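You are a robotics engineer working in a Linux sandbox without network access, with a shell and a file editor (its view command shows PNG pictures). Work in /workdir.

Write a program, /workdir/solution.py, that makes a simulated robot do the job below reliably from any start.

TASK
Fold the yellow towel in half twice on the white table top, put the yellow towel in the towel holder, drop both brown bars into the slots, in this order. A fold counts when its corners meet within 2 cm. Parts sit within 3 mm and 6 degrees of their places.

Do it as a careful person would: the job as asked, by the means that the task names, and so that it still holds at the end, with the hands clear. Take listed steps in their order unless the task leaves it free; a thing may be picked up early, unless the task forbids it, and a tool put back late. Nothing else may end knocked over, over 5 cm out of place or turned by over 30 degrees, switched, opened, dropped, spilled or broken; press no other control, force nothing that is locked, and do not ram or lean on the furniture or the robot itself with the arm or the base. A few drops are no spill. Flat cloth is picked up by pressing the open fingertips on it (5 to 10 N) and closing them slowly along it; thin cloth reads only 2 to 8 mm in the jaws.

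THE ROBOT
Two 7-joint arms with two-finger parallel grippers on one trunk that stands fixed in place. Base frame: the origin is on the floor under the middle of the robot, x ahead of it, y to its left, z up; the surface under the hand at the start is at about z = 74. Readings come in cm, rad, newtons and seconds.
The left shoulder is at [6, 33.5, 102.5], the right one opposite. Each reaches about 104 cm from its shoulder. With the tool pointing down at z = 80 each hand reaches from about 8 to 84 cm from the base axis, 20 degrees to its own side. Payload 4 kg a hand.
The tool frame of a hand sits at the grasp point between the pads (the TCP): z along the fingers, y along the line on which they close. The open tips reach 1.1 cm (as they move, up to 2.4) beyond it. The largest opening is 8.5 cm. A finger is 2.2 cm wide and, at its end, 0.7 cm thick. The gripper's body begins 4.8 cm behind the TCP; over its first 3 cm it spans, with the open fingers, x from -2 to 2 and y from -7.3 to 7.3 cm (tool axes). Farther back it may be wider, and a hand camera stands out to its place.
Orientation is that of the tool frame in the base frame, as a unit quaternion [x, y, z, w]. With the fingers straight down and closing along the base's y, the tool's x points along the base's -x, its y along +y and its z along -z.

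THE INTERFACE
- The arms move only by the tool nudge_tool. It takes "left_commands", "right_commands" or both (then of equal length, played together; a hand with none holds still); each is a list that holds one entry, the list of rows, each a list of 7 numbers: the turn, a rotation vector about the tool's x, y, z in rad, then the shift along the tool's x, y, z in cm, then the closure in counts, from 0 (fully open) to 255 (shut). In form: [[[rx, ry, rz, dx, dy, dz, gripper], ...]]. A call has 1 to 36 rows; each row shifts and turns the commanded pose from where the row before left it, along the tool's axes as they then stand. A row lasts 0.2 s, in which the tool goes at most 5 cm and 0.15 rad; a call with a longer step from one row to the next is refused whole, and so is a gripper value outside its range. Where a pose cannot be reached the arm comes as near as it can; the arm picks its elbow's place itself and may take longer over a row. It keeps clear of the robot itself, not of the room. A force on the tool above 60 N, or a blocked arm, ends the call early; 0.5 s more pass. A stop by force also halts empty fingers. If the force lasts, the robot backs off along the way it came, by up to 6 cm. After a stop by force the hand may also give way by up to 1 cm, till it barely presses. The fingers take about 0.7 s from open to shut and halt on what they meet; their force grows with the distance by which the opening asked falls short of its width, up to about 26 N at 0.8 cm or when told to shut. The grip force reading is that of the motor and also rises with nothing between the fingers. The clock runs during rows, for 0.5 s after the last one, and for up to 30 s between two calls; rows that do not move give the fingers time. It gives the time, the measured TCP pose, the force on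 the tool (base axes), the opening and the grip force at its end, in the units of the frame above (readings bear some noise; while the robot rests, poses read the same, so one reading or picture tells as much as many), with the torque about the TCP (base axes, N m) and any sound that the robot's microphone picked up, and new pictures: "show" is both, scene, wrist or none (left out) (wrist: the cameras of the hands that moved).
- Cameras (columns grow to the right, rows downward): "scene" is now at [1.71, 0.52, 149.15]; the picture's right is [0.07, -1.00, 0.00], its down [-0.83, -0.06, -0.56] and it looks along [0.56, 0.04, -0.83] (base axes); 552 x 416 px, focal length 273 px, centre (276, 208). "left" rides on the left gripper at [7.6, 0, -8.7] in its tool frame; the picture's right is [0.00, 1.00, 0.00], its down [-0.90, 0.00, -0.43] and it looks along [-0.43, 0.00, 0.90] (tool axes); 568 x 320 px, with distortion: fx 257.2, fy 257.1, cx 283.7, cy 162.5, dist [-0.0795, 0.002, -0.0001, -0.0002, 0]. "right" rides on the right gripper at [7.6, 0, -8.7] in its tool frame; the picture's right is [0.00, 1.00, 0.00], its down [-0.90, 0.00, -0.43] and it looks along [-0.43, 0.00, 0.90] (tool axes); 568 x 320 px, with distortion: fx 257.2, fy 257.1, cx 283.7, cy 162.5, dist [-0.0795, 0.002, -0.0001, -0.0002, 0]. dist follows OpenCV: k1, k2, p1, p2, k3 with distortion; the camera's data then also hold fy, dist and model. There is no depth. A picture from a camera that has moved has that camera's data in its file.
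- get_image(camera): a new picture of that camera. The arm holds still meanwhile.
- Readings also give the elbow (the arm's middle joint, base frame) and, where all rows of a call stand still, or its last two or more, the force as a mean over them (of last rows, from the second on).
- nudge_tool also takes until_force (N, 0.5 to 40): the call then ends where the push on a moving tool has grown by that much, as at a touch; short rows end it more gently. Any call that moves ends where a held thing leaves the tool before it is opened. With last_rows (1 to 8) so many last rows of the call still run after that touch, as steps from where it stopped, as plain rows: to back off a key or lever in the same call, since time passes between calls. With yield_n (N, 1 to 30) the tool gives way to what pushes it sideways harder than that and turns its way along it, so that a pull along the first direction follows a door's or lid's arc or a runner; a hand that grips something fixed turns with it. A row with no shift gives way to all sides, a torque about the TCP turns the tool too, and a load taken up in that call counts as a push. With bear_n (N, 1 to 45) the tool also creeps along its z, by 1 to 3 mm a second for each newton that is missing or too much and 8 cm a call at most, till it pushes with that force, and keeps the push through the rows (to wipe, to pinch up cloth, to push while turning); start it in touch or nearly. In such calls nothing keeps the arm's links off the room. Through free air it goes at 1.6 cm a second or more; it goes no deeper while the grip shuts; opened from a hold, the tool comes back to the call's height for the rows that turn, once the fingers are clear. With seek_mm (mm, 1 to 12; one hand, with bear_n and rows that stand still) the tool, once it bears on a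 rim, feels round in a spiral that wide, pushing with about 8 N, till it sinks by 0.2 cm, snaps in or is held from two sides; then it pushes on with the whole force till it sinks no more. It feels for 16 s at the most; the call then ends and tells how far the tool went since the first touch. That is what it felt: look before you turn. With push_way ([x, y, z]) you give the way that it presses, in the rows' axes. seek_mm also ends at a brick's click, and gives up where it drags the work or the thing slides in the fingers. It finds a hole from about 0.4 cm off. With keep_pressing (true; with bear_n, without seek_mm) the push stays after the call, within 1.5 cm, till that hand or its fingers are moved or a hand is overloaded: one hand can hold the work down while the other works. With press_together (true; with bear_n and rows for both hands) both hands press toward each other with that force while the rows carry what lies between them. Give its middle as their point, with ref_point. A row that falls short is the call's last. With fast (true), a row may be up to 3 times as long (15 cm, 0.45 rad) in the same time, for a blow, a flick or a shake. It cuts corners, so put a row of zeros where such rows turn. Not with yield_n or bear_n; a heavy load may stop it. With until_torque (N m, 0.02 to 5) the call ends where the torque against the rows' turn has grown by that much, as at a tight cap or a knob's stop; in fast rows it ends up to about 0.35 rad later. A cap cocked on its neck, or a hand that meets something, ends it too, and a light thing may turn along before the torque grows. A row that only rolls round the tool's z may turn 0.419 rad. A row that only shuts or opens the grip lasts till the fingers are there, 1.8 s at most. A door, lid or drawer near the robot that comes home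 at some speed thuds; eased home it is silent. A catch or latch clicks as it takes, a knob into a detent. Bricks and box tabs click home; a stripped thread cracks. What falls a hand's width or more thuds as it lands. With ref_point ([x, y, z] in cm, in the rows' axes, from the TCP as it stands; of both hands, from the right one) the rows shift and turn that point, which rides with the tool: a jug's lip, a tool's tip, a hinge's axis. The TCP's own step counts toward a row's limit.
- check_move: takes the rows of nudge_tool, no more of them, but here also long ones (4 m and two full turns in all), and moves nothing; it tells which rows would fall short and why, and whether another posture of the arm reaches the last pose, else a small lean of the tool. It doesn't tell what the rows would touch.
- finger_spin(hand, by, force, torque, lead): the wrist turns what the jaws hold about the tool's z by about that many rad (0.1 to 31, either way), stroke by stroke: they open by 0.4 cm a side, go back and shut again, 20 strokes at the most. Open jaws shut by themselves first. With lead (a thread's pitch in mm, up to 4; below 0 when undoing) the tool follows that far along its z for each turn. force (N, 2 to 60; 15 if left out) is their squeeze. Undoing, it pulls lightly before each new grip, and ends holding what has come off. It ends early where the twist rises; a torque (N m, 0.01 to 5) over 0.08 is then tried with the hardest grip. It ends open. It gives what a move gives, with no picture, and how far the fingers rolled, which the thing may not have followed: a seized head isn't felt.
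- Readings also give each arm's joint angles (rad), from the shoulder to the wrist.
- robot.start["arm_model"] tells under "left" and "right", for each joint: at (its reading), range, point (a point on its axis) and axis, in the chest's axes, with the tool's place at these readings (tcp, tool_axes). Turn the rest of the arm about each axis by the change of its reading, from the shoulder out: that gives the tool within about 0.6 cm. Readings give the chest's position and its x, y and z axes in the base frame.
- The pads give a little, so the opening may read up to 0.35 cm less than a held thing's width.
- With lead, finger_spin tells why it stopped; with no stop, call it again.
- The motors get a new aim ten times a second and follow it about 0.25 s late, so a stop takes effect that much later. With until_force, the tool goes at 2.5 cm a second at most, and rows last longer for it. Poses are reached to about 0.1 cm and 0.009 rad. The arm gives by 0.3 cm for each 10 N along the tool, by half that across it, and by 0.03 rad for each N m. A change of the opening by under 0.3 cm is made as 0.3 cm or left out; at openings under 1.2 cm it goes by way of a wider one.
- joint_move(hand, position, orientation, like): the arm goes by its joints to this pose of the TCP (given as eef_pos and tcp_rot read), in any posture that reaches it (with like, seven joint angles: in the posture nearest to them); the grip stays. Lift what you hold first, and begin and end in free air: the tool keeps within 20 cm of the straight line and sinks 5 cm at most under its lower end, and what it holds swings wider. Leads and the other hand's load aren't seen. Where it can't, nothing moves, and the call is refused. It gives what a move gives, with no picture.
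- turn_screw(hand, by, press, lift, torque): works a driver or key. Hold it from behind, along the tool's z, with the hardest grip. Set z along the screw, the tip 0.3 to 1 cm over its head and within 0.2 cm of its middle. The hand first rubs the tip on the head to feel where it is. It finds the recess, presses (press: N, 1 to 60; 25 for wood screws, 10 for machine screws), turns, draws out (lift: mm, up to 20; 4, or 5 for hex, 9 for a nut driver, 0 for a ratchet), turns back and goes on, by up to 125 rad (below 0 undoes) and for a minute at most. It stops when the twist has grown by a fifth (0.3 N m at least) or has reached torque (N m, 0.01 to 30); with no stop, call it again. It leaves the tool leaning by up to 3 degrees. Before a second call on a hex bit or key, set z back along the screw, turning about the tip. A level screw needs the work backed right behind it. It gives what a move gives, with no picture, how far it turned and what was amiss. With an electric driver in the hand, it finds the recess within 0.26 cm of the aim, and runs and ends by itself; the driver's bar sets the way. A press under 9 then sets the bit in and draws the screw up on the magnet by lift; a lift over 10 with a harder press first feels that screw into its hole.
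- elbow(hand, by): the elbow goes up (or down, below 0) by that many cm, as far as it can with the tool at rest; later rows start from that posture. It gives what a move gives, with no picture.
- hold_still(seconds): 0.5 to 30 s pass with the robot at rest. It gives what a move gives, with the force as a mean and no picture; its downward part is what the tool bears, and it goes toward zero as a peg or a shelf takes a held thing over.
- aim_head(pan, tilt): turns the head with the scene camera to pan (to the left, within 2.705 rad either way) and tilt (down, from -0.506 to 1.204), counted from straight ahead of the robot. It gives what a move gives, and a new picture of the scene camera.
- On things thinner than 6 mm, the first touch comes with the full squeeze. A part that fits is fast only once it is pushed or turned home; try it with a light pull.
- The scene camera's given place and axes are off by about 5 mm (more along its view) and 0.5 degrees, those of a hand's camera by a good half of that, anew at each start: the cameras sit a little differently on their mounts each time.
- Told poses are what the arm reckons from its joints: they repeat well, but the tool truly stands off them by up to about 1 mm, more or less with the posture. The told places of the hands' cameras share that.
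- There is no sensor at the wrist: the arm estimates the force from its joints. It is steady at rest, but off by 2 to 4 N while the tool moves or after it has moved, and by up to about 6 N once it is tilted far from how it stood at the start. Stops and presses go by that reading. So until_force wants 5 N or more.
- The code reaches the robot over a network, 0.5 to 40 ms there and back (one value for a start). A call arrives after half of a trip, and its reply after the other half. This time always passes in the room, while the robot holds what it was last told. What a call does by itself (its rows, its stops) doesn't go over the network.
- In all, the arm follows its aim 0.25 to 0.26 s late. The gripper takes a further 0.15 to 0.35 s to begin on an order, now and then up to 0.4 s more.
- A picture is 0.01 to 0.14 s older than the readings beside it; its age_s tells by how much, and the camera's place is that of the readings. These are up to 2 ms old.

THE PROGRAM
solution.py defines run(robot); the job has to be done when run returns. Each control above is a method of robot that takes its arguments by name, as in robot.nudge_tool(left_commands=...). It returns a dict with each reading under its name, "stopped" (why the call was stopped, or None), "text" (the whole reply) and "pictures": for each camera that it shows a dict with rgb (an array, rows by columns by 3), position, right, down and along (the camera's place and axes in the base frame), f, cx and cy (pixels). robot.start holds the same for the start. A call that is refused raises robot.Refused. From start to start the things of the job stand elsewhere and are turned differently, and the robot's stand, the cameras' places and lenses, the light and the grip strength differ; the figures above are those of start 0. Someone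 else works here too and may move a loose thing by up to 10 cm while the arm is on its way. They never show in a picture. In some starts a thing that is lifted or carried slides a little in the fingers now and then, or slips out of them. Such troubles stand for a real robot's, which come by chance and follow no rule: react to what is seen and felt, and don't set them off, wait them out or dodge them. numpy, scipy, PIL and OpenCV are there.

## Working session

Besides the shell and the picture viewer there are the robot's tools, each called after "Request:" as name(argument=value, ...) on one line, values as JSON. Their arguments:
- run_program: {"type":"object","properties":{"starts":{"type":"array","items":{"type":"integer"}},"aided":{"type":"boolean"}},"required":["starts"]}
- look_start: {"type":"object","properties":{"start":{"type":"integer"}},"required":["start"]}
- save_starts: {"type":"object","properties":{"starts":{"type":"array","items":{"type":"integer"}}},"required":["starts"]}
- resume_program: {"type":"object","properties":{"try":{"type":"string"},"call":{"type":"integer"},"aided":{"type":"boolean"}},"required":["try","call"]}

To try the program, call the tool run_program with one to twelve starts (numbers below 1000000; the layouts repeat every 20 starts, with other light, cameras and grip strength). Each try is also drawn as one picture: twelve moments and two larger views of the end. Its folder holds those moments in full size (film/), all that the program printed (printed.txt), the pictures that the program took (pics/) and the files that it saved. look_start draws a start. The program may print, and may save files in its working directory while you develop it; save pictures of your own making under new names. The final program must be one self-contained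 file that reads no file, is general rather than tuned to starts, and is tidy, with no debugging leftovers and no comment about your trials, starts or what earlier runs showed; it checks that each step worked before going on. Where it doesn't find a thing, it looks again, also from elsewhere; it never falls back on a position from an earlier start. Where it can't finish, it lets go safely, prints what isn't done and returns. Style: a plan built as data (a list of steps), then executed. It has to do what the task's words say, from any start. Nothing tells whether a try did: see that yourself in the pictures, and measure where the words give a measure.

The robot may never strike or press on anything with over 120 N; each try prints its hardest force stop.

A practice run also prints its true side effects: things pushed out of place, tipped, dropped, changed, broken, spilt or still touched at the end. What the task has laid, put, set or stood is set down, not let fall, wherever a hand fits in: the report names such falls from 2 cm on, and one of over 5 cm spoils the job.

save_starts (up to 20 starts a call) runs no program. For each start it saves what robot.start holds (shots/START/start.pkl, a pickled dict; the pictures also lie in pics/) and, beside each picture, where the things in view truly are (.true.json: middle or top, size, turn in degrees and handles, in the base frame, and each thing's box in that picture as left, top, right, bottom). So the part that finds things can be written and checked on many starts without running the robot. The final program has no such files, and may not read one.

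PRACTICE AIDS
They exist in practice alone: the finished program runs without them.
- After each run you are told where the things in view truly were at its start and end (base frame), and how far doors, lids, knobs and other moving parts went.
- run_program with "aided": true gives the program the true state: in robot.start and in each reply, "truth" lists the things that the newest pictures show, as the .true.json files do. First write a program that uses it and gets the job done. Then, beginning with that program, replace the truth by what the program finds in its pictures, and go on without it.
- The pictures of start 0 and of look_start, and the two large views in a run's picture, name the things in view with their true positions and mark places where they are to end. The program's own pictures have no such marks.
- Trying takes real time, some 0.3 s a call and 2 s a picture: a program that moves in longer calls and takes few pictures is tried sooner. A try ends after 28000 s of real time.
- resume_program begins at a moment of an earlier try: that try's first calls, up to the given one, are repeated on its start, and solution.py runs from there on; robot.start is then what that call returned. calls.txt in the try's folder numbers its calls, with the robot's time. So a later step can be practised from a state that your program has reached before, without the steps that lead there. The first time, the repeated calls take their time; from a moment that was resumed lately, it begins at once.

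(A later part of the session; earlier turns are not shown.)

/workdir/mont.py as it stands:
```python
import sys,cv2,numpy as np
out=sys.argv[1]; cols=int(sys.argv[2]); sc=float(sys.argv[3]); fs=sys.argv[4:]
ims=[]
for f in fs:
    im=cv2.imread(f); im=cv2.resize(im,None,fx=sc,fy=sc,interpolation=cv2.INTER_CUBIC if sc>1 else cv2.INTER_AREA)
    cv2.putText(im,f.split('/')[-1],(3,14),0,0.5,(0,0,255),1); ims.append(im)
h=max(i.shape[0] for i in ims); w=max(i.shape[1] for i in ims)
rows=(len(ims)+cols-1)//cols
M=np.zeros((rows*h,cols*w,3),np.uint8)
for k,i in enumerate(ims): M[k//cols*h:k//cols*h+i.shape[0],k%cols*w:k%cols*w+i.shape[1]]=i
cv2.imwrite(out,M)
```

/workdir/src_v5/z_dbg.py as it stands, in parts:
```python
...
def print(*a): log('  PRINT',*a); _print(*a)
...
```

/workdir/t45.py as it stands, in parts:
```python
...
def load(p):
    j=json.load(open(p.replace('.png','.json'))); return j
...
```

Request:
run_program(starts=[320,321,322,323,324,325,326,327,328,329])

```text
start 320: the program ran to its end; ended at 400 s after 240 calls; force stops 0; side effects: none; picture: runs/157_start320/film.png
truly, at the start (base frame, cm): yellow towel middle [60.0, -1.5, 74.1], its own corners [[74.6, 19.3, 74.1], [45.4, 19.3, 74.1], [45.4, -22.1, 74.1], [74.7, -22.4, 74.1]], 99% lying open; white table top top [73.5, -21.5, 74.0], turned 90.0 degrees; towel holder top [59.0, 35.5, 74.8], turned 90.0 degrees; holder bar middle [58.5, -27.9, 75.0], turned -179.0 degrees; holder bar middle [60.3, -37.7, 75.0], turned 179.0 degrees; towel holder middle [59.0, 35.5, 77.0], turned -90.0 degrees; teal mailer left inner wall middle [53.5, -43.8, 74.1], turned to 0.0 degrees (shut 90.0, open 0.0); teal mailer left wall top middle [53.5, -46.7, 74.1], turned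 to 0.0 degrees (shut 90.0, open 0.0); teal mailer left outer wall middle [53.5, -49.7, 74.1], turned to -0.0 degrees (shut 90.0, open 0.0); teal mailer left front ear middle [45.6, -50.4, 74.1], turned to -0.0 degrees (shut 90.0, open 0.0); teal mailer left back ear middle [61.4, -50.4, 74.1], turned to 0.0 degrees (shut 90.0, open 0.0); teal mailer left lid wing middle [69.6, -51.6, 74.1], turned to 0.0 degrees (shut 90.0, open 0.0)
truly, at the end (base frame, cm): yellow towel middle [58.9, 34.1, 75.3], its own corners [[48.8, 41.1, 75.4], [49.1, 41.1, 74.9], [49.1, 40.8, 75.1], [48.9, 40.9, 75.3]], 25% lying open; white table top top [73.5, -21.5, 74.0], turned 90.0 degrees; towel holder top [59.0, 35.5, 74.8], turned 90.0 degrees; holder bar middle [65.0, 35.6, 79.0], turned 90.0 degrees; holder bar middle [53.0, 35.6, 79.0], turned 90.0 degrees; teal mailer front wall middle [45.5, -61.0, 74.1], turned to 0.0 degrees (shut 90.0, open 0.0); teal mailer left front ear middle [45.6, -50.4, 74.1], turned to -0.0 degrees (shut 90.0, open 0.0); teal mailer right front ear middle [45.6, -71.6, 74.1], turned to -0.0 degrees (shut 90.0, open 0.0); teal mailer middle [53.5, -61.0, 74.1], turned -90.0 degrees; teal mailer left outer wall middle [53.5, -49.7, 74.1], turned to -0.0 degrees (shut 90.0, open 0.0); teal mailer left wall top middle [53.5, -46.7, 74.1], turned to 0.0 degrees (shut 90.0, open 0.0); teal mailer left inner wall middle [53.5, -43.8, 74.1], turned to 0.0 degrees (shut 90.0, open 0.0); teal mailer right outer wall middle [53.5, -72.2, 74.1], turned to -0.0 degrees (shut 90.0, open 0.0); teal mailer right wall top middle [53.5, -75.2, 74.1], turned to 0.0 degrees (shut 90.0, open 0.0); teal mailer back wall middle [61.6, -61.0, 74.1], turned to -0.0 degrees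 (shut 90.0, open 0.0); teal mailer left back ear middle [61.4, -50.4, 74.1], turned to 0.0 degrees (shut 90.0, open 0.0)
truly, parts that move: teal mailer left inner wall turns from 90 (shut) to 0 (open) degrees: 0 at the start, 0 to 0 on the way, 0 at the end; teal mailer left wall top turns from 90 (shut) to 0 (open) degrees: 0 at the start, 0 to 0 on the way, 0 at the end; teal mailer left outer wall turns from 90 (shut) to 0 (open) degrees: -0 at the start, -0 to -0 on the way, -0 at the end; teal mailer left front ear turns from 90 (shut) to 0 (open) degrees: -0 at the start, -0 to -0 on the way, -0 at the end; teal mailer left back ear turns from 90 (shut) to 0 (open) degrees: 0 at the start, 0 to 0 on the way, 0 at the end; teal mailer left lid wing turns from 90 (shut) to 0 (open) degrees: 0 at the start, 0 to 0 on the way, 0 at the end; teal mailer front wall turns from 90 (shut) to 0 (open) degrees: 0 at the start, 0 to 0 on the way, 0 at the end; teal mailer right front ear turns from 90 (shut) to 0 (open) degrees: -0 at the start, -0 to -0 on the way, -0 at the end
set one bar into its slots: the bar is not in the fingers
Done.

start 321: the program ran to its end; ended at 576 s after 374 calls; force stops 0; side effects: none; picture: runs/157_start321/film.png
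truly, at the start (base frame, cm): yellow towel middle [43.3, -4.2, 74.1], its own corners [[56.6, 17.5, 74.1], [27.4, 15.6, 74.1], [30.0, -25.7, 74.1], [59.2, -24.1, 74.1]], 100% lying open; white table top top [53.5, -26.5, 74.0], turned 90.0 degrees; towel holder top [39.0, 30.5, 74.8], turned 90.0 degrees; holder bar middle [51.8, -33.0, 75.0], turned 176.0 degrees; holder bar middle [38.9, -39.4, 75.0], turned 176.0 degrees; towel holder middle [39.0, 30.5, 77.0], turned -90.0 degrees; teal mailer left inner wall middle [33.5, -48.8, 74.1], turned to 0.0 degrees (shut 90.0, open 0.0); teal mailer left wall top middle [33.5, -51.8, 74.1], turned to 0.0 degrees (shut 90.0, open 0.0); teal mailer left back ear middle [41.4, -55.4, 74.1], turned to 0.0 degrees (shut 90.0, open 0.0); teal mailer left lid wing middle [49.6, -56.6, 74.1], turned to 0.0 degrees (shut 90.0, open 0.0); teal mailer left outer wall middle [33.5, -54.7, 74.1], turned to -0.0 degrees (shut 90.0, open 0.0)
truly, at the end (base frame, cm): yellow towel middle [38.9, 29.9, 75.2], its own corners [[28.6, 36.4, 75.6], [28.7, 36.5, 74.9], [29.0, 36.6, 75.0], [28.8, 36.5, 75.4]], 26% lying open; white table top top [53.5, -26.5, 74.0], turned 90.0 degrees; towel holder top [39.0, 30.5, 74.8], turned 90.0 degrees; holder bar middle [44.9, 30.6, 79.0], turned 90.0 degrees; holder bar middle [33.0, 30.4, 79.0], turned 90.0 degrees; teal mailer left outer wall middle [33.5, -54.7, 74.1], turned to -0.0 degrees (shut 90.0, open 0.0); teal mailer left back ear middle [41.4, -55.4, 74.1], turned to 0.0 degrees (shut 90.0, open 0.0); teal mailer left wall top middle [33.5, -51.8, 74.1], turned to 0.0 degrees (shut 90.0, open 0.0); teal mailer middle [33.5, -66.0, 74.1], turned -90.0 degrees; teal mailer left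 inner wall middle [33.5, -48.8, 74.1], turned to 0.0 degrees (shut 90.0, open 0.0); teal mailer back wall middle [41.6, -66.0, 74.1], turned to -0.0 degrees (shut 90.0, open 0.0); teal mailer left front ear middle [25.6, -55.4, 74.1], turned to -0.0 degrees (shut 90.0, open 0.0); teal mailer front wall middle [25.5, -66.0, 74.1], turned to 0.0 degrees (shut 90.0, open 0.0); teal mailer left lid wing middle [49.6, -56.6, 74.1], turned to 0.0 degrees (shut 90.0, open 0.0); teal mailer lid middle [49.5, -66.0, 74.1], turned to -0.0 degrees (shut 90.0, open 0.0); teal mailer right back ear middle [41.4, -76.6, 74.1], turned to 0.0 degrees (shut 90.0, open 0.0)
truly, parts that move: teal mailer left inner wall turns from 90 (shut) to 0 (open) degrees: 0 at the start, 0 to 0 on the way, 0 at the end; teal mailer left wall top turns from 90 (shut) to 0 (open) degrees: 0 at the start, 0 to 0 on the way, 0 at the end; teal mailer left back ear turns from 90 (shut) to 0 (open) degrees: 0 at the start, 0 to 0 on the way, 0 at the end; teal mailer left lid wing turns from 90 (shut) to 0 (open) degrees: 0 at the start, 0 to 0 on the way, 0 at the end; teal mailer left outer wall turns from 90 (shut) to 0 (open) degrees: -0 at the start, -0 to -0 on the way, -0 at the end; teal mailer back wall turns from 90 (shut) to 0 (open) degrees: -0 at the start, -0 to -0 on the way, -0 at the end; teal mailer left front ear turns from 90 (shut) to 0 (open) degrees: -0 at the start, -0 to -0 on the way, -0 at the end; teal mailer front wall turns from 90 (shut) to 0 (open) degrees: 0 at the start, 0 to 0 on the way, 0 at the end
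set one bar into its slots: stopped in row 3 (right hand): the held thing left the tool; the commanded pose is now the measured one
set one bar into its slots: the bar is not in the fingers
set the other bar into its slots: stopped in row 6 (right hand): the held thing left the tool; the commanded pose is now the measured one
set the other bar into its slots: stopped in row 3 (right hand): the held thing left the tool; the commanded pose is now the measured one
set the other bar into its slots: the bar is not in the fingers
Done.

start 322: the program ran to its end; ended at 507 s after 323 calls; force stops 0; side effects: none; picture: runs/157_start322/film.png
truly, at the start (base frame, cm): yellow towel middle [40.0, -1.5, 74.1], its own corners [[54.6, 19.3, 74.1], [25.4, 19.3, 74.1], [25.4, -22.1, 74.1], [54.7, -22.4, 74.1]], 99% lying open; white table top top [53.5, -21.5, 74.0], turned 90.0 degrees; towel holder top [39.0, 35.5, 74.8], turned 90.0 degrees; holder bar middle [54.0, -26.9, 75.0], turned -176.0 degrees; holder bar middle [37.5, -38.5, 75.0], turned 171.0 degrees; towel holder middle [39.0, 35.5, 77.0], turned -90.0 degrees; teal mailer left inner wall middle [33.5, -43.8, 74.1], turned to 0.0 degrees (shut 90.0, open 0.0); teal mailer left wall top middle [33.5, -46.8, 74.1], turned to 0.0 degrees (shut 90.0, open 0.0)
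truly, at the end (base frame, cm): yellow towel middle [39.1, 35.1, 75.3], its own corners [[28.7, 41.6, 75.5], [28.9, 41.3, 74.9], [29.0, 41.3, 75.1], [28.8, 41.4, 75.4]], 24% lying open; white table top top [53.5, -21.5, 74.0], turned 90.0 degrees; towel holder top [39.0, 35.4, 74.8], turned 90.0 degrees; holder bar middle [45.0, 35.5, 79.0], turned 90.0 degrees; holder bar middle [33.0, 35.4, 79.0], turned 90.0 degrees; teal mailer middle [33.5, -61.0, 74.1], turned -90.0 degrees; teal mailer back wall middle [41.6, -61.0, 74.1], turned to -0.0 degrees (shut 90.0, open 0.0); teal mailer left outer wall middle [33.5, -49.7, 74.1], turned to -0.0 degrees (shut 90.0, open 0.0); teal mailer left back ear middle [41.4, -50.4, 74.1], turned to 0.0 degrees (shut 90.0, open 0.0); teal mailer front wall middle [25.5, -61.0, 74.1], turned to 0.0 degrees (shut 90.0, open 0.0); teal mailer left wall top middle [33.5, -46.8, 74.1], turned to 0.0 degrees (shut 90.0, open 0.0); teal mailer left front ear middle [25.6, -50.4, 74.1], turned to -0.0 degrees (shut 90.0, open 0.0); teal mailer lid middle [49.5, -61.0, 74.1], turned to -0.0 degrees (shut 90.0, open 0.0); teal mailer left inner wall middle [33.5, -43.8, 74.1], turned to 0.0 degrees (shut 90.0, open 0.0); teal mailer right outer wall middle [33.5, -72.2, 74.1], turned to -0.0 degrees (shut 90.0, open 0.0); teal mailer right back ear middle [41.4, -71.6, 74.1], turned to 0.0 degrees (shut 90.0, open 0.0)
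truly, parts that move: teal mailer left inner wall turns from 90 (shut) to 0 (open) degrees: 0 at the start, 0 to 0 on the way, 0 at the end; teal mailer left wall top turns from 90 (shut) to 0 (open) degrees: 0 at the start, 0 to 0 on the way, 0 at the end; teal mailer back wall turns from 90 (shut) to 0 (open) degrees: -0 at the start, -0 to -0 on the way, -0 at the end; teal mailer left outer wall turns from 90 (shut) to 0 (open) degrees: -0 at the start, -0 to -0 on the way, -0 at the end; teal mailer left back ear turns from 90 (shut) to 0 (open) degrees: 0 at the start, 0 to 0 on the way, 0 at the end; teal mailer front wall turns from 90 (shut) to 0 (open) degrees: 0 at the start, 0 to 0 on the way, 0 at the end; teal mailer left front ear turns from 90 (shut) to 0 (open) degrees: -0 at the start, -0 to -0 on the way, -0 at the end; teal mailer lid turns from 90 (shut) to 0 (open) degrees: -0 at the start, -0 to -0 on the way, -0 at the end
set one bar into its slots: stopped in row 14 (right hand): the held thing left the tool; the commanded pose is now the measured one
set the other bar into its slots: stopped in row 5 (right hand): the held thing left the tool; the commanded pose is now the measured one
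set the other bar into its slots: stopped in row 6 (left hand): the held thing left the tool; the commanded pose is now the measured one
Done.

start 323: the program ran to its end; ended at 408 s after 250 calls; force stops 0; side effects: none; picture: runs/157_start323/film.png
truly, at the start (base frame, cm): yellow towel middle [60.8, 4.1, 74.1], its own corners [[71.4, 27.3, 74.1], [42.6, 21.9, 74.1], [50.2, -18.8, 74.1], [79.0, -13.7, 74.1]], 100% lying open; white table top top [68.5, -16.5, 74.0], turned 90.0 degrees; towel holder top [54.0, 40.5, 74.8], turned 90.0 degrees; holder bar middle [55.6, -23.9, 75.0], turned 179.0 degrees; holder bar middle [51.8, -32.0, 75.0], turned 176.0 degrees; towel holder middle [54.0, 40.5, 77.0], turned -90.0 degrees; teal mailer left inner wall middle [48.5, -38.8, 74.1], turned to 0.0 degrees (shut 90.0, open 0.0); teal mailer left wall top middle [48.5, -41.7, 74.1], turned to 0.0 degrees (shut 90.0, open 0.0); teal mailer left outer wall middle [48.5, -44.7, 74.1], turned to -0.0 degrees (shut 90.0, open 0.0); teal mailer left back ear middle [56.4, -45.4, 74.1], turned to 0.0 degrees (shut 90.0, open 0.0); teal mailer left front ear middle [40.6, -45.4, 74.1], turned to -0.0 degrees (shut 90.0, open 0.0); teal mailer left lid wing middle [64.6, -46.6, 74.1], turned to 0.0 degrees (shut 90.0, open 0.0)
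truly, at the end (base frame, cm): yellow towel middle [54.0, 39.4, 75.2], its own corners [[43.7, 46.0, 75.4], [44.4, 46.8, 74.9], [44.5, 46.4, 75.1], [44.3, 46.6, 75.3]], 26% lying open; white table top top [68.5, -16.5, 74.0], turned 90.0 degrees; towel holder top [54.0, 40.5, 74.8], turned 90.0 degrees; holder bar middle [59.9, 40.5, 79.0], turned 90.0 degrees; holder bar middle [47.9, 40.5, 79.0], turned 90.0 degrees; teal mailer front wall middle [40.5, -56.0, 74.1], turned to 0.0 degrees (shut 90.0, open 0.0); teal mailer right front ear middle [40.6, -66.6, 74.1], turned to -0.0 degrees (shut 90.0, open 0.0); teal mailer middle [48.5, -56.0, 74.1], turned -90.0 degrees; teal mailer left front ear middle [40.6, -45.4, 74.1], turned to -0.0 degrees (shut 90.0, open 0.0); teal mailer right outer wall middle [48.5, -67.2, 74.1], turned to -0.0 degrees (shut 90.0, open 0.0); teal mailer right wall top middle [48.5, -70.2, 74.1], turned to 0.0 degrees (shut 90.0, open 0.0); teal mailer left outer wall middle [48.5, -44.7, 74.1], turned to -0.0 degrees (shut 90.0, open 0.0); teal mailer right inner wall middle [48.5, -73.1, 74.1], turned to 0.0 degrees (shut 90.0, open 0.0); teal mailer left wall top middle [48.5, -41.7, 74.1], turned to 0.0 degrees (shut 90.0, open 0.0); teal mailer back wall middle [56.6, -56.0, 74.1], turned to -0.0 degrees (shut 90.0, open 0.0); teal mailer right back ear middle [56.4, -66.6, 74.1], turned to 0.0 degrees (shut 90.0, open 0.0)
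truly, parts that move: teal mailer left inner wall turns from 90 (shut) to 0 (open) degrees: 0 at the start, 0 to 0 on the way, 0 at the end; teal mailer left wall top turns from 90 (shut) to 0 (open) degrees: 0 at the start, 0 to 0 on the way, 0 at the end; teal mailer left outer wall turns from 90 (shut) to 0 (open) degrees: -0 at the start, -0 to -0 on the way, -0 at the end; teal mailer left back ear turns from 90 (shut) to 0 (open) degrees: 0 at the start, 0 to 0 on the way, 0 at the end; teal mailer left front ear turns from 90 (shut) to 0 (open) degrees: -0 at the start, -0 to -0 on the way, -0 at the end; teal mailer left lid wing turns from 90 (shut) to 0 (open) degrees: 0 at the start, 0 to 0 on the way, 0 at the end; teal mailer front wall turns from 90 (shut) to 0 (open) degrees: 0 at the start, 0 to 0 on the way, 0 at the end; teal mailer right front ear turns from 90 (shut) to 0 (open) degrees: -0 at the start, -0 to -0 on the way, -0 at the end
set one bar into its slots: the bar is not in the fingers
Done.

start 324: the program ran to its end; ended at 403 s after 251 calls; force stops 0; side effects: none; picture: runs/157_start324/film.png
truly, at the start (base frame, cm): yellow towel middle [45.0, -6.5, 74.1], its own corners [[59.6, 14.3, 74.1], [30.4, 14.3, 74.1], [30.4, -27.1, 74.1], [59.7, -27.4, 74.1]], 99% lying open; white table top top [58.5, -26.5, 74.0], turned 90.0 degrees; towel holder top [44.0, 30.5, 74.8], turned 90.0 degrees; holder bar middle [41.3, -28.9, 75.0], turned 180.0 degrees; holder bar middle [40.6, -39.2, 75.0], turned 151.0 degrees; towel holder middle [44.0, 30.5, 77.0], turned -90.0 degrees; teal mailer left inner wall middle [38.5, -48.8, 74.1], turned to 0.0 degrees (shut 90.0, open 0.0); teal mailer left wall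 top middle [38.5, -51.7, 74.1], turned to 0.0 degrees (shut 90.0, open 0.0); teal mailer left back ear middle [46.4, -55.4, 74.1], turned to 0.0 degrees (shut 90.0, open 0.0); teal mailer left outer wall middle [38.5, -54.7, 74.1], turned to -0.0 degrees (shut 90.0, open 0.0); teal mailer left lid wing middle [54.6, -56.6, 74.1], turned to 0.0 degrees (shut 90.0, open 0.0); teal mailer left front ear middle [30.6, -55.4, 74.1], turned to -0.0 degrees (shut 90.0, open 0.0)
truly, at the end (base frame, cm): yellow towel middle [44.1, 29.2, 75.3], its own corners [[34.1, 36.4, 75.4], [34.1, 36.2, 74.9], [34.5, 36.1, 75.1], [34.3, 36.4, 75.2]], 26% lying open; white table top top [58.5, -26.5, 74.0], turned 90.0 degrees; towel holder top [44.0, 30.5, 74.8], turned 90.0 degrees; holder bar middle [50.0, 30.6, 79.0], turned 90.0 degrees; holder bar middle [38.0, 30.5, 79.0], turned 90.0 degrees; teal mailer left outer wall middle [38.5, -54.7, 74.1], turned to -0.0 degrees (shut 90.0, open 0.0); teal mailer left front ear middle [30.6, -55.4, 74.1], turned to -0.0 degrees (shut 90.0, open 0.0); teal mailer left wall top middle [38.5, -51.7, 74.1], turned to 0.0 degrees (shut 90.0, open 0.0); teal mailer middle [38.5, -66.0, 74.1], turned -90.0 degrees; teal mailer left inner wall middle [38.5, -48.8, 74.1], turned to 0.0 degrees (shut 90.0, open 0.0); teal mailer front wall middle [30.5, -66.0, 74.1], turned to 0.0 degrees (shut 90.0, open 0.0); teal mailer left back ear middle [46.4, -55.4, 74.1], turned to 0.0 degrees (shut 90.0, open 0.0); teal mailer back wall middle [46.6, -66.0, 74.1], turned to -0.0 degrees (shut 90.0, open 0.0); teal mailer left lid wing middle [54.6, -56.6, 74.1], turned to 0.0 degrees (shut 90.0, open 0.0); teal mailer right front ear middle [30.6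, -76.6, 74.1], turned to -0.0 degrees (shut 90.0, open 0.0); teal mailer right outer wall middle [38.5, -77.2, 74.1], turned to -0.0 degrees (shut 90.0, open 0.0)
truly, parts that move: teal mailer left inner wall turns from 90 (shut) to 0 (open) degrees: 0 at the start, 0 to 0 on the way, 0 at the end; teal mailer left wall top turns from 90 (shut) to 0 (open) degrees: 0 at the start, 0 to 0 on the way, 0 at the end; teal mailer left back ear turns from 90 (shut) to 0 (open) degrees: 0 at the start, 0 to 0 on the way, 0 at the end; teal mailer left outer wall turns from 90 (shut) to 0 (open) degrees: -0 at the start, -0 to -0 on the way, -0 at the end; teal mailer left lid wing turns from 90 (shut) to 0 (open) degrees: 0 at the start, 0 to 0 on the way, 0 at the end; teal mailer left front ear turns from 90 (shut) to 0 (open) degrees: -0 at the start, -0 to -0 on the way, -0 at the end; teal mailer front wall turns from 90 (shut) to 0 (open) degrees: 0 at the start, 0 to 0 on the way, 0 at the end; teal mailer back wall turns from 90 (shut) to 0 (open) degrees: -0 at the start, -0 to -0 on the way, -0 at the end
set the other bar into its slots: the bar is not in the fingers
Done.

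start 325: the program ran to its end; ended at 390 s after 219 calls; force stops 0; side effects: none; picture: runs/157_start325/film.png
truly, at the start (base frame, cm): yellow towel middle [50.0, 3.5, 74.1], its own corners [[64.7, 24.3, 74.1], [35.4, 24.3, 74.1], [35.3, -17.1, 74.1], [64.6, -17.4, 74.1]], 99% lying open; white table top top [63.5, -16.5, 74.0], turned 90.0 degrees; towel holder top [49.0, 40.5, 74.8], turned 90.0 degrees; holder bar middle [42.3, -20.3, 75.0], turned -175.0 degrees; holder bar middle [54.1, -27.4, 75.0], turned -167.0 degrees; towel holder middle [49.0, 40.5, 77.0], turned -90.0 degrees; teal mailer left inner wall middle [43.5, -38.8, 74.1], turned to 0.0 degrees (shut 90.0, open 0.0); teal mailer left wall top middle [43.5, -41.8, 74.1], turned to 0.0 degrees (shut 90.0, open 0.0)
truly, at the end (base frame, cm): yellow towel middle [49.2, 39.7, 75.5], its own corners [[39.1, 46.3, 75.4], [39.0, 45.9, 74.9], [39.3, 46.0, 75.1], [39.2, 46.1, 75.2]], 23% lying open; white table top top [63.5, -16.5, 74.0], turned 90.0 degrees; towel holder top [49.0, 40.5, 74.8], turned 90.0 degrees; holder bar middle [55.0, 40.5, 79.0], turned 90.0 degrees; holder bar middle [43.0, 40.5, 79.0], turned -90.0 degrees; teal mailer front wall middle [35.5, -56.0, 74.1], turned to 0.0 degrees (shut 90.0, open 0.0); teal mailer middle [43.5, -56.0, 74.1], turned -90.0 degrees; teal mailer right front ear middle [35.6, -66.6, 74.1], turned to -0.0 degrees (shut 90.0, open 0.0); teal mailer right outer wall middle [43.5, -67.3, 74.1], turned to -0.0 degrees (shut 90.0, open 0.0); teal mailer left front ear middle [35.6, -45.4, 74.1], turned to -0.0 degrees (shut 90.0, open 0.0); teal mailer right wall top middle [43.5, -70.2, 74.1], turned to 0.0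 degrees (shut 90.0, open 0.0); teal mailer left outer wall middle [43.5, -44.7, 74.1], turned to -0.0 degrees (shut 90.0, open 0.0); teal mailer back wall middle [51.6, -56.0, 74.1], turned to -0.0 degrees (shut 90.0, open 0.0); teal mailer right inner wall middle [43.5, -73.2, 74.1], turned to 0.0 degrees (shut 90.0, open 0.0); teal mailer right back ear middle [51.4, -66.6, 74.1], turned to 0.0 degrees (shut 90.0, open 0.0); teal mailer left wall top middle [43.5, -41.8, 74.1], turned to 0.0 degrees (shut 90.0, open 0.0)
truly, parts that move: teal mailer left inner wall turns from 90 (shut) to 0 (open) degrees: 0 at the start, 0 to 0 on the way, 0 at the end; teal mailer left wall top turns from 90 (shut) to 0 (open) degrees: 0 at the start, 0 to 0 on the way, 0 at the end; teal mailer front wall turns from 90 (shut) to 0 (open) degrees: 0 at the start, 0 to 0 on the way, 0 at the end; teal mailer right front ear turns from 90 (shut) to 0 (open) degrees: -0 at the start, -0 to -0 on the way, -0 at the end; teal mailer right outer wall turns from 90 (shut) to 0 (open) degrees: -0 at the start, -0 to -0 on the way, -0 at the end; teal mailer left front ear turns from 90 (shut) to 0 (open) degrees: -0 at the start, -0 to -0 on the way, -0 at the end; teal mailer right wall top turns from 90 (shut) to 0 (open) degrees: 0 at the start, 0 to 0 on the way, 0 at the end; teal mailer left outer wall turns from 90 (shut) to 0 (open) degrees: -0 at the start, -0 to -0 on the way, -0 at the end
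set one bar into its slots: the bar is not in the fingers
Done.

start 326: the program ran to its end; ended at 378 s after 221 calls; force stops 0; side effects: none; picture: runs/157_start326/film.png
truly, at the start (base frame, cm): yellow towel middle [50.0, -1.5, 74.1], its own corners [[64.6, 19.3, 74.1], [35.4, 19.3, 74.1], [35.4, -22.1, 74.1], [64.7, -22.4, 74.1]], 99% lying open; white table top top [63.5, -21.5, 74.0], turned 90.0 degrees; towel holder top [49.0, 35.5, 74.8], turned 90.0 degrees; holder bar middle [43.8, -25.8, 75.0], turned 174.0 degrees; holder bar middle [51.7, -37.3, 75.0], turned 157.0 degrees; towel holder middle [49.0, 35.5, 77.0], turned -90.0 degrees; teal mailer left inner wall middle [43.5, -43.8, 74.1], turned to 0.0 degrees (shut 90.0, open 0.0); teal mailer left wall top middle [43.5, -46.7, 74.1], turned to 0.0 degrees (shut 90.0, open 0.0); teal mailer left back ear middle [51.4, -50.4, 74.1], turned to 0.0 degrees (shut 90.0, open 0.0); teal mailer left outer wall middle [43.5, -49.7, 74.1], turned to -0.0 degrees (shut 90.0, open 0.0); teal mailer left lid wing middle [59.6, -51.6, 74.1], turned to 0.0 degrees (shut 90.0, open 0.0)
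truly, at the end (base frame, cm): yellow towel middle [48.9, 35.0, 75.3], its own corners [[38.8, 42.0, 75.4], [39.0, 41.6, 74.9], [39.3, 41.9, 75.0], [39.1, 41.9, 75.2]], 27% lying open; white table top top [63.5, -21.5, 74.0], turned 90.0 degrees; towel holder top [49.0, 35.5, 74.8], turned 90.0 degrees; holder bar middle [55.0, 35.5, 79.0], turned 90.0 degrees; holder bar middle [43.0, 35.5, 79.0], turned 90.0 degrees; teal mailer front wall middle [35.5, -61.0, 74.1], turned to 0.0 degrees (shut 90.0, open 0.0); teal mailer left front ear middle [35.6, -50.4, 74.1], turned to -0.0 degrees (shut 90.0, open 0.0); teal mailer middle [43.5, -61.0, 74.1], turned -90.0 degrees; teal mailer left outer wall middle [43.5, -49.7, 74.1], turned to -0.0 degrees (shut 90.0, open 0.0); teal mailer left wall top middle [43.5, -46.7, 74.1], turned to 0.0 degrees (shut 90.0, open 0.0); teal mailer right front ear middle [35.6, -71.6, 74.1], turned to -0.0 degrees (shut 90.0, open 0.0); teal mailer back wall middle [51.6, -61.0, 74.1], turned to -0.0 degrees (shut 90.0, open 0.0); teal mailer left inner wall middle [43.5, -43.8, 74.1], turned to 0.0 degrees (shut 90.0, open 0.0); teal mailer right outer wall middle [43.5, -72.2, 74.1], turned to -0.0 degrees (shut 90.0, open 0.0); teal mailer left back ear middle [51.4, -50.4, 74.1], turned to 0.0 degrees (shut 90.0, open 0.0); teal mailer right wall top middle [43.5, -75.2, 74.1], turned to 0.0 degrees (shut 90.0, open 0.0)
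truly, parts that move: teal mailer left inner wall turns from 90 (shut) to 0 (open) degrees: 0 at the start, 0 to 0 on the way, 0 at the end; teal mailer left wall top turns from 90 (shut) to 0 (open) degrees: 0 at the start, 0 to 0 on the way, 0 at the end; teal mailer left back ear turns from 90 (shut) to 0 (open) degrees: 0 at the start, 0 to 0 on the way, 0 at the end; teal mailer left outer wall turns from 90 (shut) to 0 (open) degrees: -0 at the start, -0 to -0 on the way, -0 at the end; teal mailer left lid wing turns from 90 (shut) to 0 (open) degrees: 0 at the start, 0 to 0 on the way, 0 at the end; teal mailer front wall turns from 90 (shut) to 0 (open) degrees: 0 at the start, 0 to 0 on the way, 0 at the end; teal mailer left front ear turns from 90 (shut) to 0 (open) degrees: -0 at the start, -0 to -0 on the way, -0 at the end; teal mailer right front ear turns from 90 (shut) to 0 (open) degrees: -0 at the start, -0 to -0 on the way, -0 at the end
Done.

start 327: the program ran to its end; ended at 392 s after 221 calls; force stops 0; side effects: none; picture: runs/157_start327/film.png
truly, at the start (base frame, cm): yellow towel middle [53.7, -10.5, 74.1], its own corners [[68.9, 9.9, 74.1], [39.7, 10.7, 74.1], [38.4, -30.7, 74.1], [67.7, -31.8, 74.1]], 100% lying open; white table top top [68.5, -31.5, 74.0], turned 90.0 degrees; towel holder top [54.0, 25.5, 74.8], turned 90.0 degrees; holder bar middle [57.7, -40.4, 75.0], turned -177.0 degrees; holder bar middle [55.8, -47.4, 75.0], turned -11.0 degrees; teal mailer left inner wall middle [48.5, -53.8, 74.1], turned to 0.0 degrees (shut 90.0, open 0.0); teal mailer left wall top middle [48.5, -56.7, 74.1], turned to 0.0 degrees (shut 90.0, open 0.0); teal mailer left outer wall middle [48.5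, -59.7, 74.1], turned to -0.0 degrees (shut 90.0, open 0.0); teal mailer left back ear middle [56.4, -60.4, 74.1], turned to 0.0 degrees (shut 90.0, open 0.0); teal mailer left front ear middle [40.6, -60.4, 74.1], turned to -0.0 degrees (shut 90.0, open 0.0); teal mailer left lid wing middle [64.6, -61.6, 74.1], turned to 0.0 degrees (shut 90.0, open 0.0); towel holder middle [54.0, 25.5, 77.0], turned -90.0 degrees; teal mailer middle [48.5, -71.0, 74.1], turned -90.0 degrees; teal mailer back wall middle [56.6, -71.0, 74.1], turned to -0.0 degrees (shut 90.0, open 0.0); teal mailer front wall middle [40.5, -71.0, 74.1], turned to 0.0 degrees (shut 90.0, open 0.0); teal mailer lid middle [64.5, -71.0, 74.1], turned to -0.0 degrees (shut 90.0, open 0.0)
truly, at the end (base frame, cm): yellow towel middle [54.1, 25.0, 75.2], its own corners [[43.8, 31.7, 75.5], [43.8, 31.5, 74.9], [43.9, 31.6, 75.0], [44.0, 31.6, 75.2]], 25% lying open; white table top top [68.5, -31.5, 74.0], turned 90.0 degrees; towel holder top [54.1, 25.5, 74.8], turned 90.0 degrees; holder bar middle [60.1, 25.4, 79.0], turned 90.0 degrees; holder bar middle [48.1, 25.4, 79.0], turned -90.0 degrees; teal mailer left front ear middle [40.6, -60.4, 74.1], turned to -0.0 degrees (shut 90.0, open 0.0); teal mailer left wall top middle [48.5, -56.7, 74.1], turned to 0.0 degrees (shut 90.0, open 0.0); teal mailer left outer wall middle [48.5, -59.7, 74.1], turned to -0.0 degrees (shut 90.0, open 0.0); teal mailer left inner wall middle [48.5, -53.8, 74.1], turned to 0.0 degrees (shut 90.0, open 0.0); teal mailer front wall middle [40.5, -71.0, 74.1], turned to 0.0 degrees (shut 90.0, open 0.0); teal mailer middle [48.5, -71.0, 74.1], turned -90.0 degrees; teal mailer left back ear middle [56.4, -60.4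, 74.1], turned to 0.0 degrees (shut 90.0, open 0.0); teal mailer right front ear middle [40.6, -81.6, 74.1], turned to -0.0 degrees (shut 90.0, open 0.0); teal mailer back wall middle [56.6, -71.0, 74.1], turned to -0.0 degrees (shut 90.0, open 0.0); teal mailer right outer wall middle [48.5, -82.2, 74.1], turned to -0.0 degrees (shut 90.0, open 0.0); teal mailer left lid wing middle [64.6, -61.6, 74.1], turned to 0.0 degrees (shut 90.0, open 0.0)
truly, parts that move: teal mailer left inner wall turns from 90 (shut) to 0 (open) degrees: 0 at the start, 0 to 0 on the way, 0 at the end; teal mailer left wall top turns from 90 (shut) to 0 (open) degrees: 0 at the start, 0 to 0 on the way, 0 at the end; teal mailer left outer wall turns from 90 (shut) to 0 (open) degrees: -0 at the start, -0 to -0 on the way, -0 at the end; teal mailer left back ear turns from 90 (shut) to 0 (open) degrees: 0 at the start, 0 to 0 on the way, 0 at the end; teal mailer left front ear turns from 90 (shut) to 0 (open) degrees: -0 at the start, -0 to -0 on the way, -0 at the end; teal mailer left lid wing turns from 90 (shut) to 0 (open) degrees: 0 at the start, 0 to 0 on the way, 0 at the end; teal mailer back wall turns from 90 (shut) to 0 (open) degrees: -0 at the start, -0 to -0 on the way, -0 at the end; teal mailer front wall turns from 90 (shut) to 0 (open) degrees: 0 at the start, 0 to 0 on the way, 0 at the end
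Done.

start 328: the program ran to its end; ended at 484 s after 316 calls; force stops 0; side effects: none; picture: runs/157_start328/film.png
truly, at the start (base frame, cm): yellow towel middle [45.0, -6.5, 74.1], its own corners [[59.6, 14.3, 74.1], [30.4, 14.3, 74.1], [30.4, -27.1, 74.1], [59.7, -27.4, 74.1]], 99% lying open; white table top top [58.5, -26.5, 74.0], turned 90.0 degrees; towel holder top [44.0, 30.5, 74.8], turned 90.0 degrees; holder bar middle [45.9, -32.8, 75.0], turned 1.0 degrees; holder bar middle [51.3, -44.0, 75.0], turned 168.0 degrees; teal mailer left inner wall middle [38.5, -48.8, 74.1], turned to 0.0 degrees (shut 90.0, open 0.0); towel holder middle [44.0, 30.5, 77.0], turned -90.0 degrees; teal mailer left wall top middle [38.5, -51.7, 74.1], turned to 0.0 degrees (shut 90.0, open 0.0); teal mailer left back ear middle [46.4, -55.4, 74.1], turned to 0.0 degrees (shut 90.0, open 0.0); teal mailer left outer wall middle [38.5, -54.7, 74.1], turned to -0.0 degrees (shut 90.0, open 0.0); teal mailer left lid wing middle [54.6, -56.6, 74.1], turned to 0.0 degrees (shut 90.0, open 0.0); teal mailer left front ear middle [30.6, -55.4, 74.1], turned to -0.0 degrees (shut 90.0, open 0.0)
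truly, at the end (base frame, cm): yellow towel middle [44.1, 29.2, 75.3], its own corners [[34.0, 36.1, 75.4], [34.1, 35.5, 74.9], [34.2, 35.9, 75.0], [34.2, 36.1, 75.2]], 25% lying open; white table top top [58.5, -26.5, 74.0], turned 90.0 degrees; towel holder top [44.0, 30.5, 74.8], turned 90.0 degrees; holder bar middle [50.0, 30.6, 79.0], turned -90.0 degrees; holder bar middle [38.0, 30.6, 79.0], turned 90.0 degrees; teal mailer left outer wall middle [38.5, -54.7, 74.1], turned to -0.0 degrees (shut 90.0, open 0.0); teal mailer left front ear middle [30.6, -55.4, 74.1], turned to -0.0 degrees (shut 90.0, open 0.0); teal mailer left wall top middle [38.5, -51.7, 74.1], turned to 0.0 degrees (shut 90.0, open 0.0); teal mailer middle [38.5, -66.0, 74.1], turned -90.0 degrees; teal mailer left inner wall middle [38.5, -48.8, 74.1], turned to 0.0 degrees (shut 90.0, open 0.0); teal mailer front wall middle [30.5, -66.0, 74.1], turned to 0.0 degrees (shut 90.0, open 0.0); teal mailer left back ear middle [46.4, -55.4, 74.1], turned to 0.0 degrees (shut 90.0, open 0.0); teal mailer back wall middle [46.6, -66.0, 74.1], turned to -0.0 degrees (shut 90.0, open 0.0); teal mailer left lid wing middle [54.6, -56.6, 74.1], turned to 0.0 degrees (shut 90.0, open 0.0); teal mailer right front ear middle [30.6, -76.6, 74.1], turned to -0.0 degrees (shut 90.0, open 0.0); teal mailer right outer wall middle [38.5, -77.2, 74.1], turned to -0.0 degrees (shut 90.0, open 0.0)
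truly, parts that move: teal mailer left inner wall turns from 90 (shut) to 0 (open) degrees: 0 at the start, 0 to 0 on the way, 0 at the end; teal mailer left wall top turns from 90 (shut) to 0 (open) degrees: 0 at the start, 0 to 0 on the way, 0 at the end; teal mailer left back ear turns from 90 (shut) to 0 (open) degrees: 0 at the start, 0 to 0 on the way, 0 at the end; teal mailer left outer wall turns from 90 (shut) to 0 (open) degrees: -0 at the start, -0 to -0 on the way, -0 at the end; teal mailer left lid wing turns from 90 (shut) to 0 (open) degrees: 0 at the start, 0 to 0 on the way, 0 at the end; teal mailer left front ear turns from 90 (shut) to 0 (open) degrees: -0 at the start, -0 to -0 on the way, -0 at the end; teal mailer front wall turns from 90 (shut) to 0 (open) degrees: 0 at the start, 0 to 0 on the way, 0 at the end; teal mailer back wall turns from 90 (shut) to 0 (open) degrees: -0 at the start, -0 to -0 on the way, -0 at the end
set one bar into its slots: stopped in row 6 (left hand): the held thing left the tool; the commanded pose is now the measured one
set the other bar into its slots: stopped in row 5 (right hand): the held thing left the tool; the commanded pose is now the measured one
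Done.

start 329: the program ran to its end; ended at 382 s after 221 calls; force stops 0; side effects: none; picture: runs/157_start329/film.png
truly, at the start (base frame, cm): yellow towel middle [43.0, -4.9, 74.1], its own corners [[57.6, 16.0, 74.1], [28.3, 15.8, 74.1], [28.4, -25.6, 74.1], [57.7, -25.7, 74.1]], 99% lying open; white table top top [58.5, -26.5, 74.0], turned 90.0 degrees; towel holder top [44.0, 30.5, 74.8], turned 90.0 degrees; holder bar middle [38.5, -34.3, 75.0], turned -172.0 degrees; holder bar middle [43.5, -41.4, 75.0], turned -4.0 degrees; towel holder middle [44.0, 30.5, 77.0], turned -90.0 degrees; teal mailer left inner wall middle [38.5, -48.8, 74.1], turned to 0.0 degrees (shut 90.0, open 0.0); teal mailer left lid wing middle [54.6, -56.6, 74.1], turned to 0.0 degrees (shut 90.0, open 0.0); teal mailer left back ear middle [46.4, -55.4, 74.1], turned to 0.0 degrees (shut 90.0, open 0.0); teal mailer left wall top middle [38.5, -51.7, 74.1], turned to 0.0 degrees (shut 90.0, open 0.0); teal mailer left outer wall middle [38.5, -54.7, 74.1], turned to -0.0 degrees (shut 90.0, open 0.0); teal mailer left front ear middle [30.6, -55.4, 74.1], turned to -0.0 degrees (shut 90.0, open 0.0); teal mailer lid middle [54.5, -66.0, 74.1], turned to -0.0 degrees (shut 90.0, open 0.0); teal mailer tuck flap middle [62.0, -66.0, 74.1], turned to -0.0 degrees (shut 90.0, open 0.0); teal mailer back wall middle [46.6, -66.0, 74.1], turned to -0.0 degrees (shut 90.0, open 0.0)
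truly, at the end (base frame, cm): yellow towel middle [43.7, 29.9, 75.4], its own corners [[33.2, 36.1, 75.4], [33.4, 35.7, 74.9], [33.6, 35.9, 75.0], [33.6, 36.0, 75.3]], 24% lying open; white table top top [58.5, -26.5, 74.0], turned 90.0 degrees; towel holder top [44.0, 30.5, 74.8], turned 90.0 degrees; holder bar middle [50.0, 30.5, 79.0], turned -90.0 degrees; holder bar middle [38.0, 30.6, 79.0], turned -90.0 degrees; teal mailer left outer wall middle [38.5, -54.7, 74.1], turned to -0.0 degrees (shut 90.0, open 0.0); teal mailer left front ear middle [30.6, -55.4, 74.1], turned to -0.0 degrees (shut 90.0, open 0.0); teal mailer left wall top middle [38.5, -51.7, 74.1], turned to 0.0 degrees (shut 90.0, open 0.0); teal mailer middle [38.5, -66.0, 74.1], turned -90.0 degrees; teal mailer left inner wall middle [38.5, -48.8, 74.1], turned to 0.0 degrees (shut 90.0, open 0.0); teal mailer front wall middle [30.5, -66.0, 74.1], turned to 0.0 degrees (shut 90.0, open 0.0); teal mailer left back ear middle [46.4, -55.4, 74.1], turned to 0.0 degrees (shut 90.0, open 0.0); teal mailer back wall middle [46.6, -66.0, 74.1], turned to -0.0 degrees (shut 90.0, open 0.0); teal mailer left lid wing middle [54.6, -56.6, 74.1], turned to 0.0 degrees (shut 90.0, open 0.0); teal mailer right front ear middle [30.6, -76.6, 74.1], turned to -0.0 degrees (shut 90.0, open 0.0); teal mailer right outer wall middle [38.5, -77.2, 74.1], turned to -0.0 degrees (shut 90.0, open 0.0)
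truly, parts that move: teal mailer left inner wall turns from 90 (shut) to 0 (open) degrees: 0 at the start, 0 to 0 on the way, 0 at the end; teal mailer left lid wing turns from 90 (shut) to 0 (open) degrees: 0 at the start, 0 to 0 on the way, 0 at the end; teal mailer left back ear turns from 90 (shut) to 0 (open) degrees: 0 at the start, 0 to 0 on the way, 0 at the end; teal mailer left wall top turns from 90 (shut) to 0 (open) degrees: 0 at the start, 0 to 0 on the way, 0 at the end; teal mailer left outer wall turns from 90 (shut) to 0 (open) degrees: -0 at the start, -0 to -0 on the way, -0 at the end; teal mailer left front ear turns from 90 (shut) to 0 (open) degrees: -0 at the start, -0 to -0 on the way, -0 at the end; teal mailer lid turns from 90 (shut) to 0 (open) degrees: -0 at the start, -0 to -0 on the way, -0 at the end; teal mailer tuck flap turns from 90 (shut) to 0 (open) degrees: -0 at the start, -0 to -0 on the way, -0 at the end
Done.
```

```bash
cd /workdir && md5sum solution.py final_v6.py && grep -nE "open\(|pickle|truth|import os|sleep" solution.py; python3 mont.py /tmp/m2.png 4 0.56 $(for s in 320 321 322 323 324 325 326 327 328 329; do python3 - <<EOF
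import glob,json
fs=sorted(glob.glob('runs/157_start$s/pics/*left.png'))[-6:]
print(max(fs,key=lambda f:json.load(open(f[:-4]+'.json'))['position'][2]))
EOF
done); for s in 320 321 322 323 324 325 326 327 328 329; do echo "$s slips $(grep -c 'left the tool' runs/157_start$s/printed.txt) empty $(grep -c 'not in the fingers' runs/157_start$s/printed.txt)"; done
```

```text
27bd12a991bc2cc8b55ec1e112918748  solution.py
27bd12a991bc2cc8b55ec1e112918748  final_v6.py
320 slips 0 empty 1
321 slips 3 empty 2
322 slips 3 empty 0
323 slips 0 empty 1
324 slips 0 empty 1
325 slips 0 empty 1
326 slips 0 empty 0
327 slips 0 empty 0
328 slips 2 empty 0
329 slips 0 empty 0
```

View /tmp/m2.png

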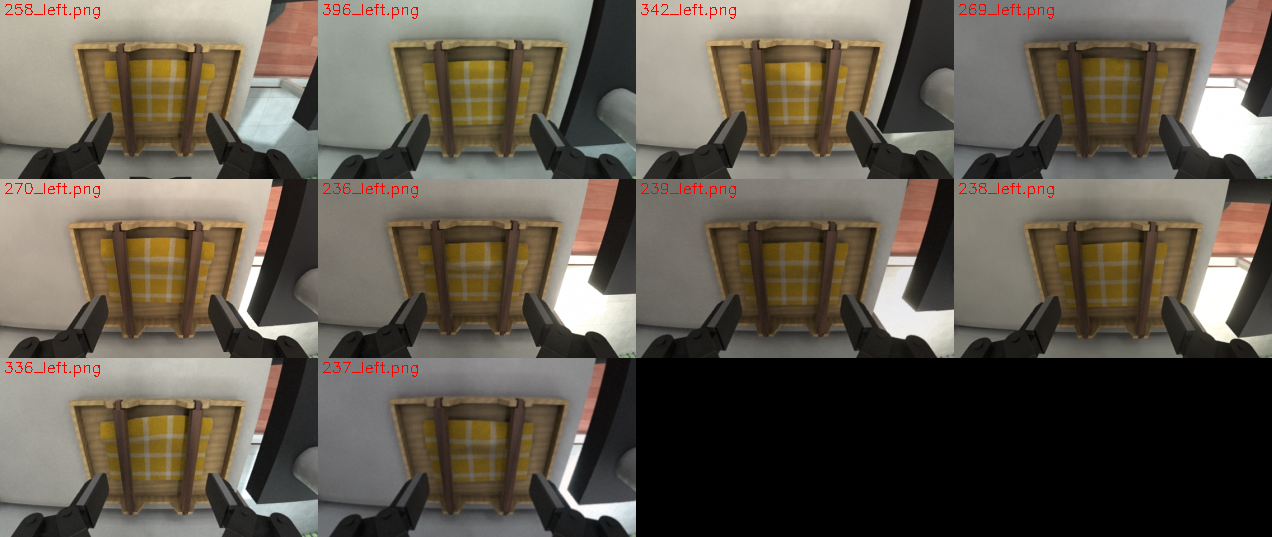

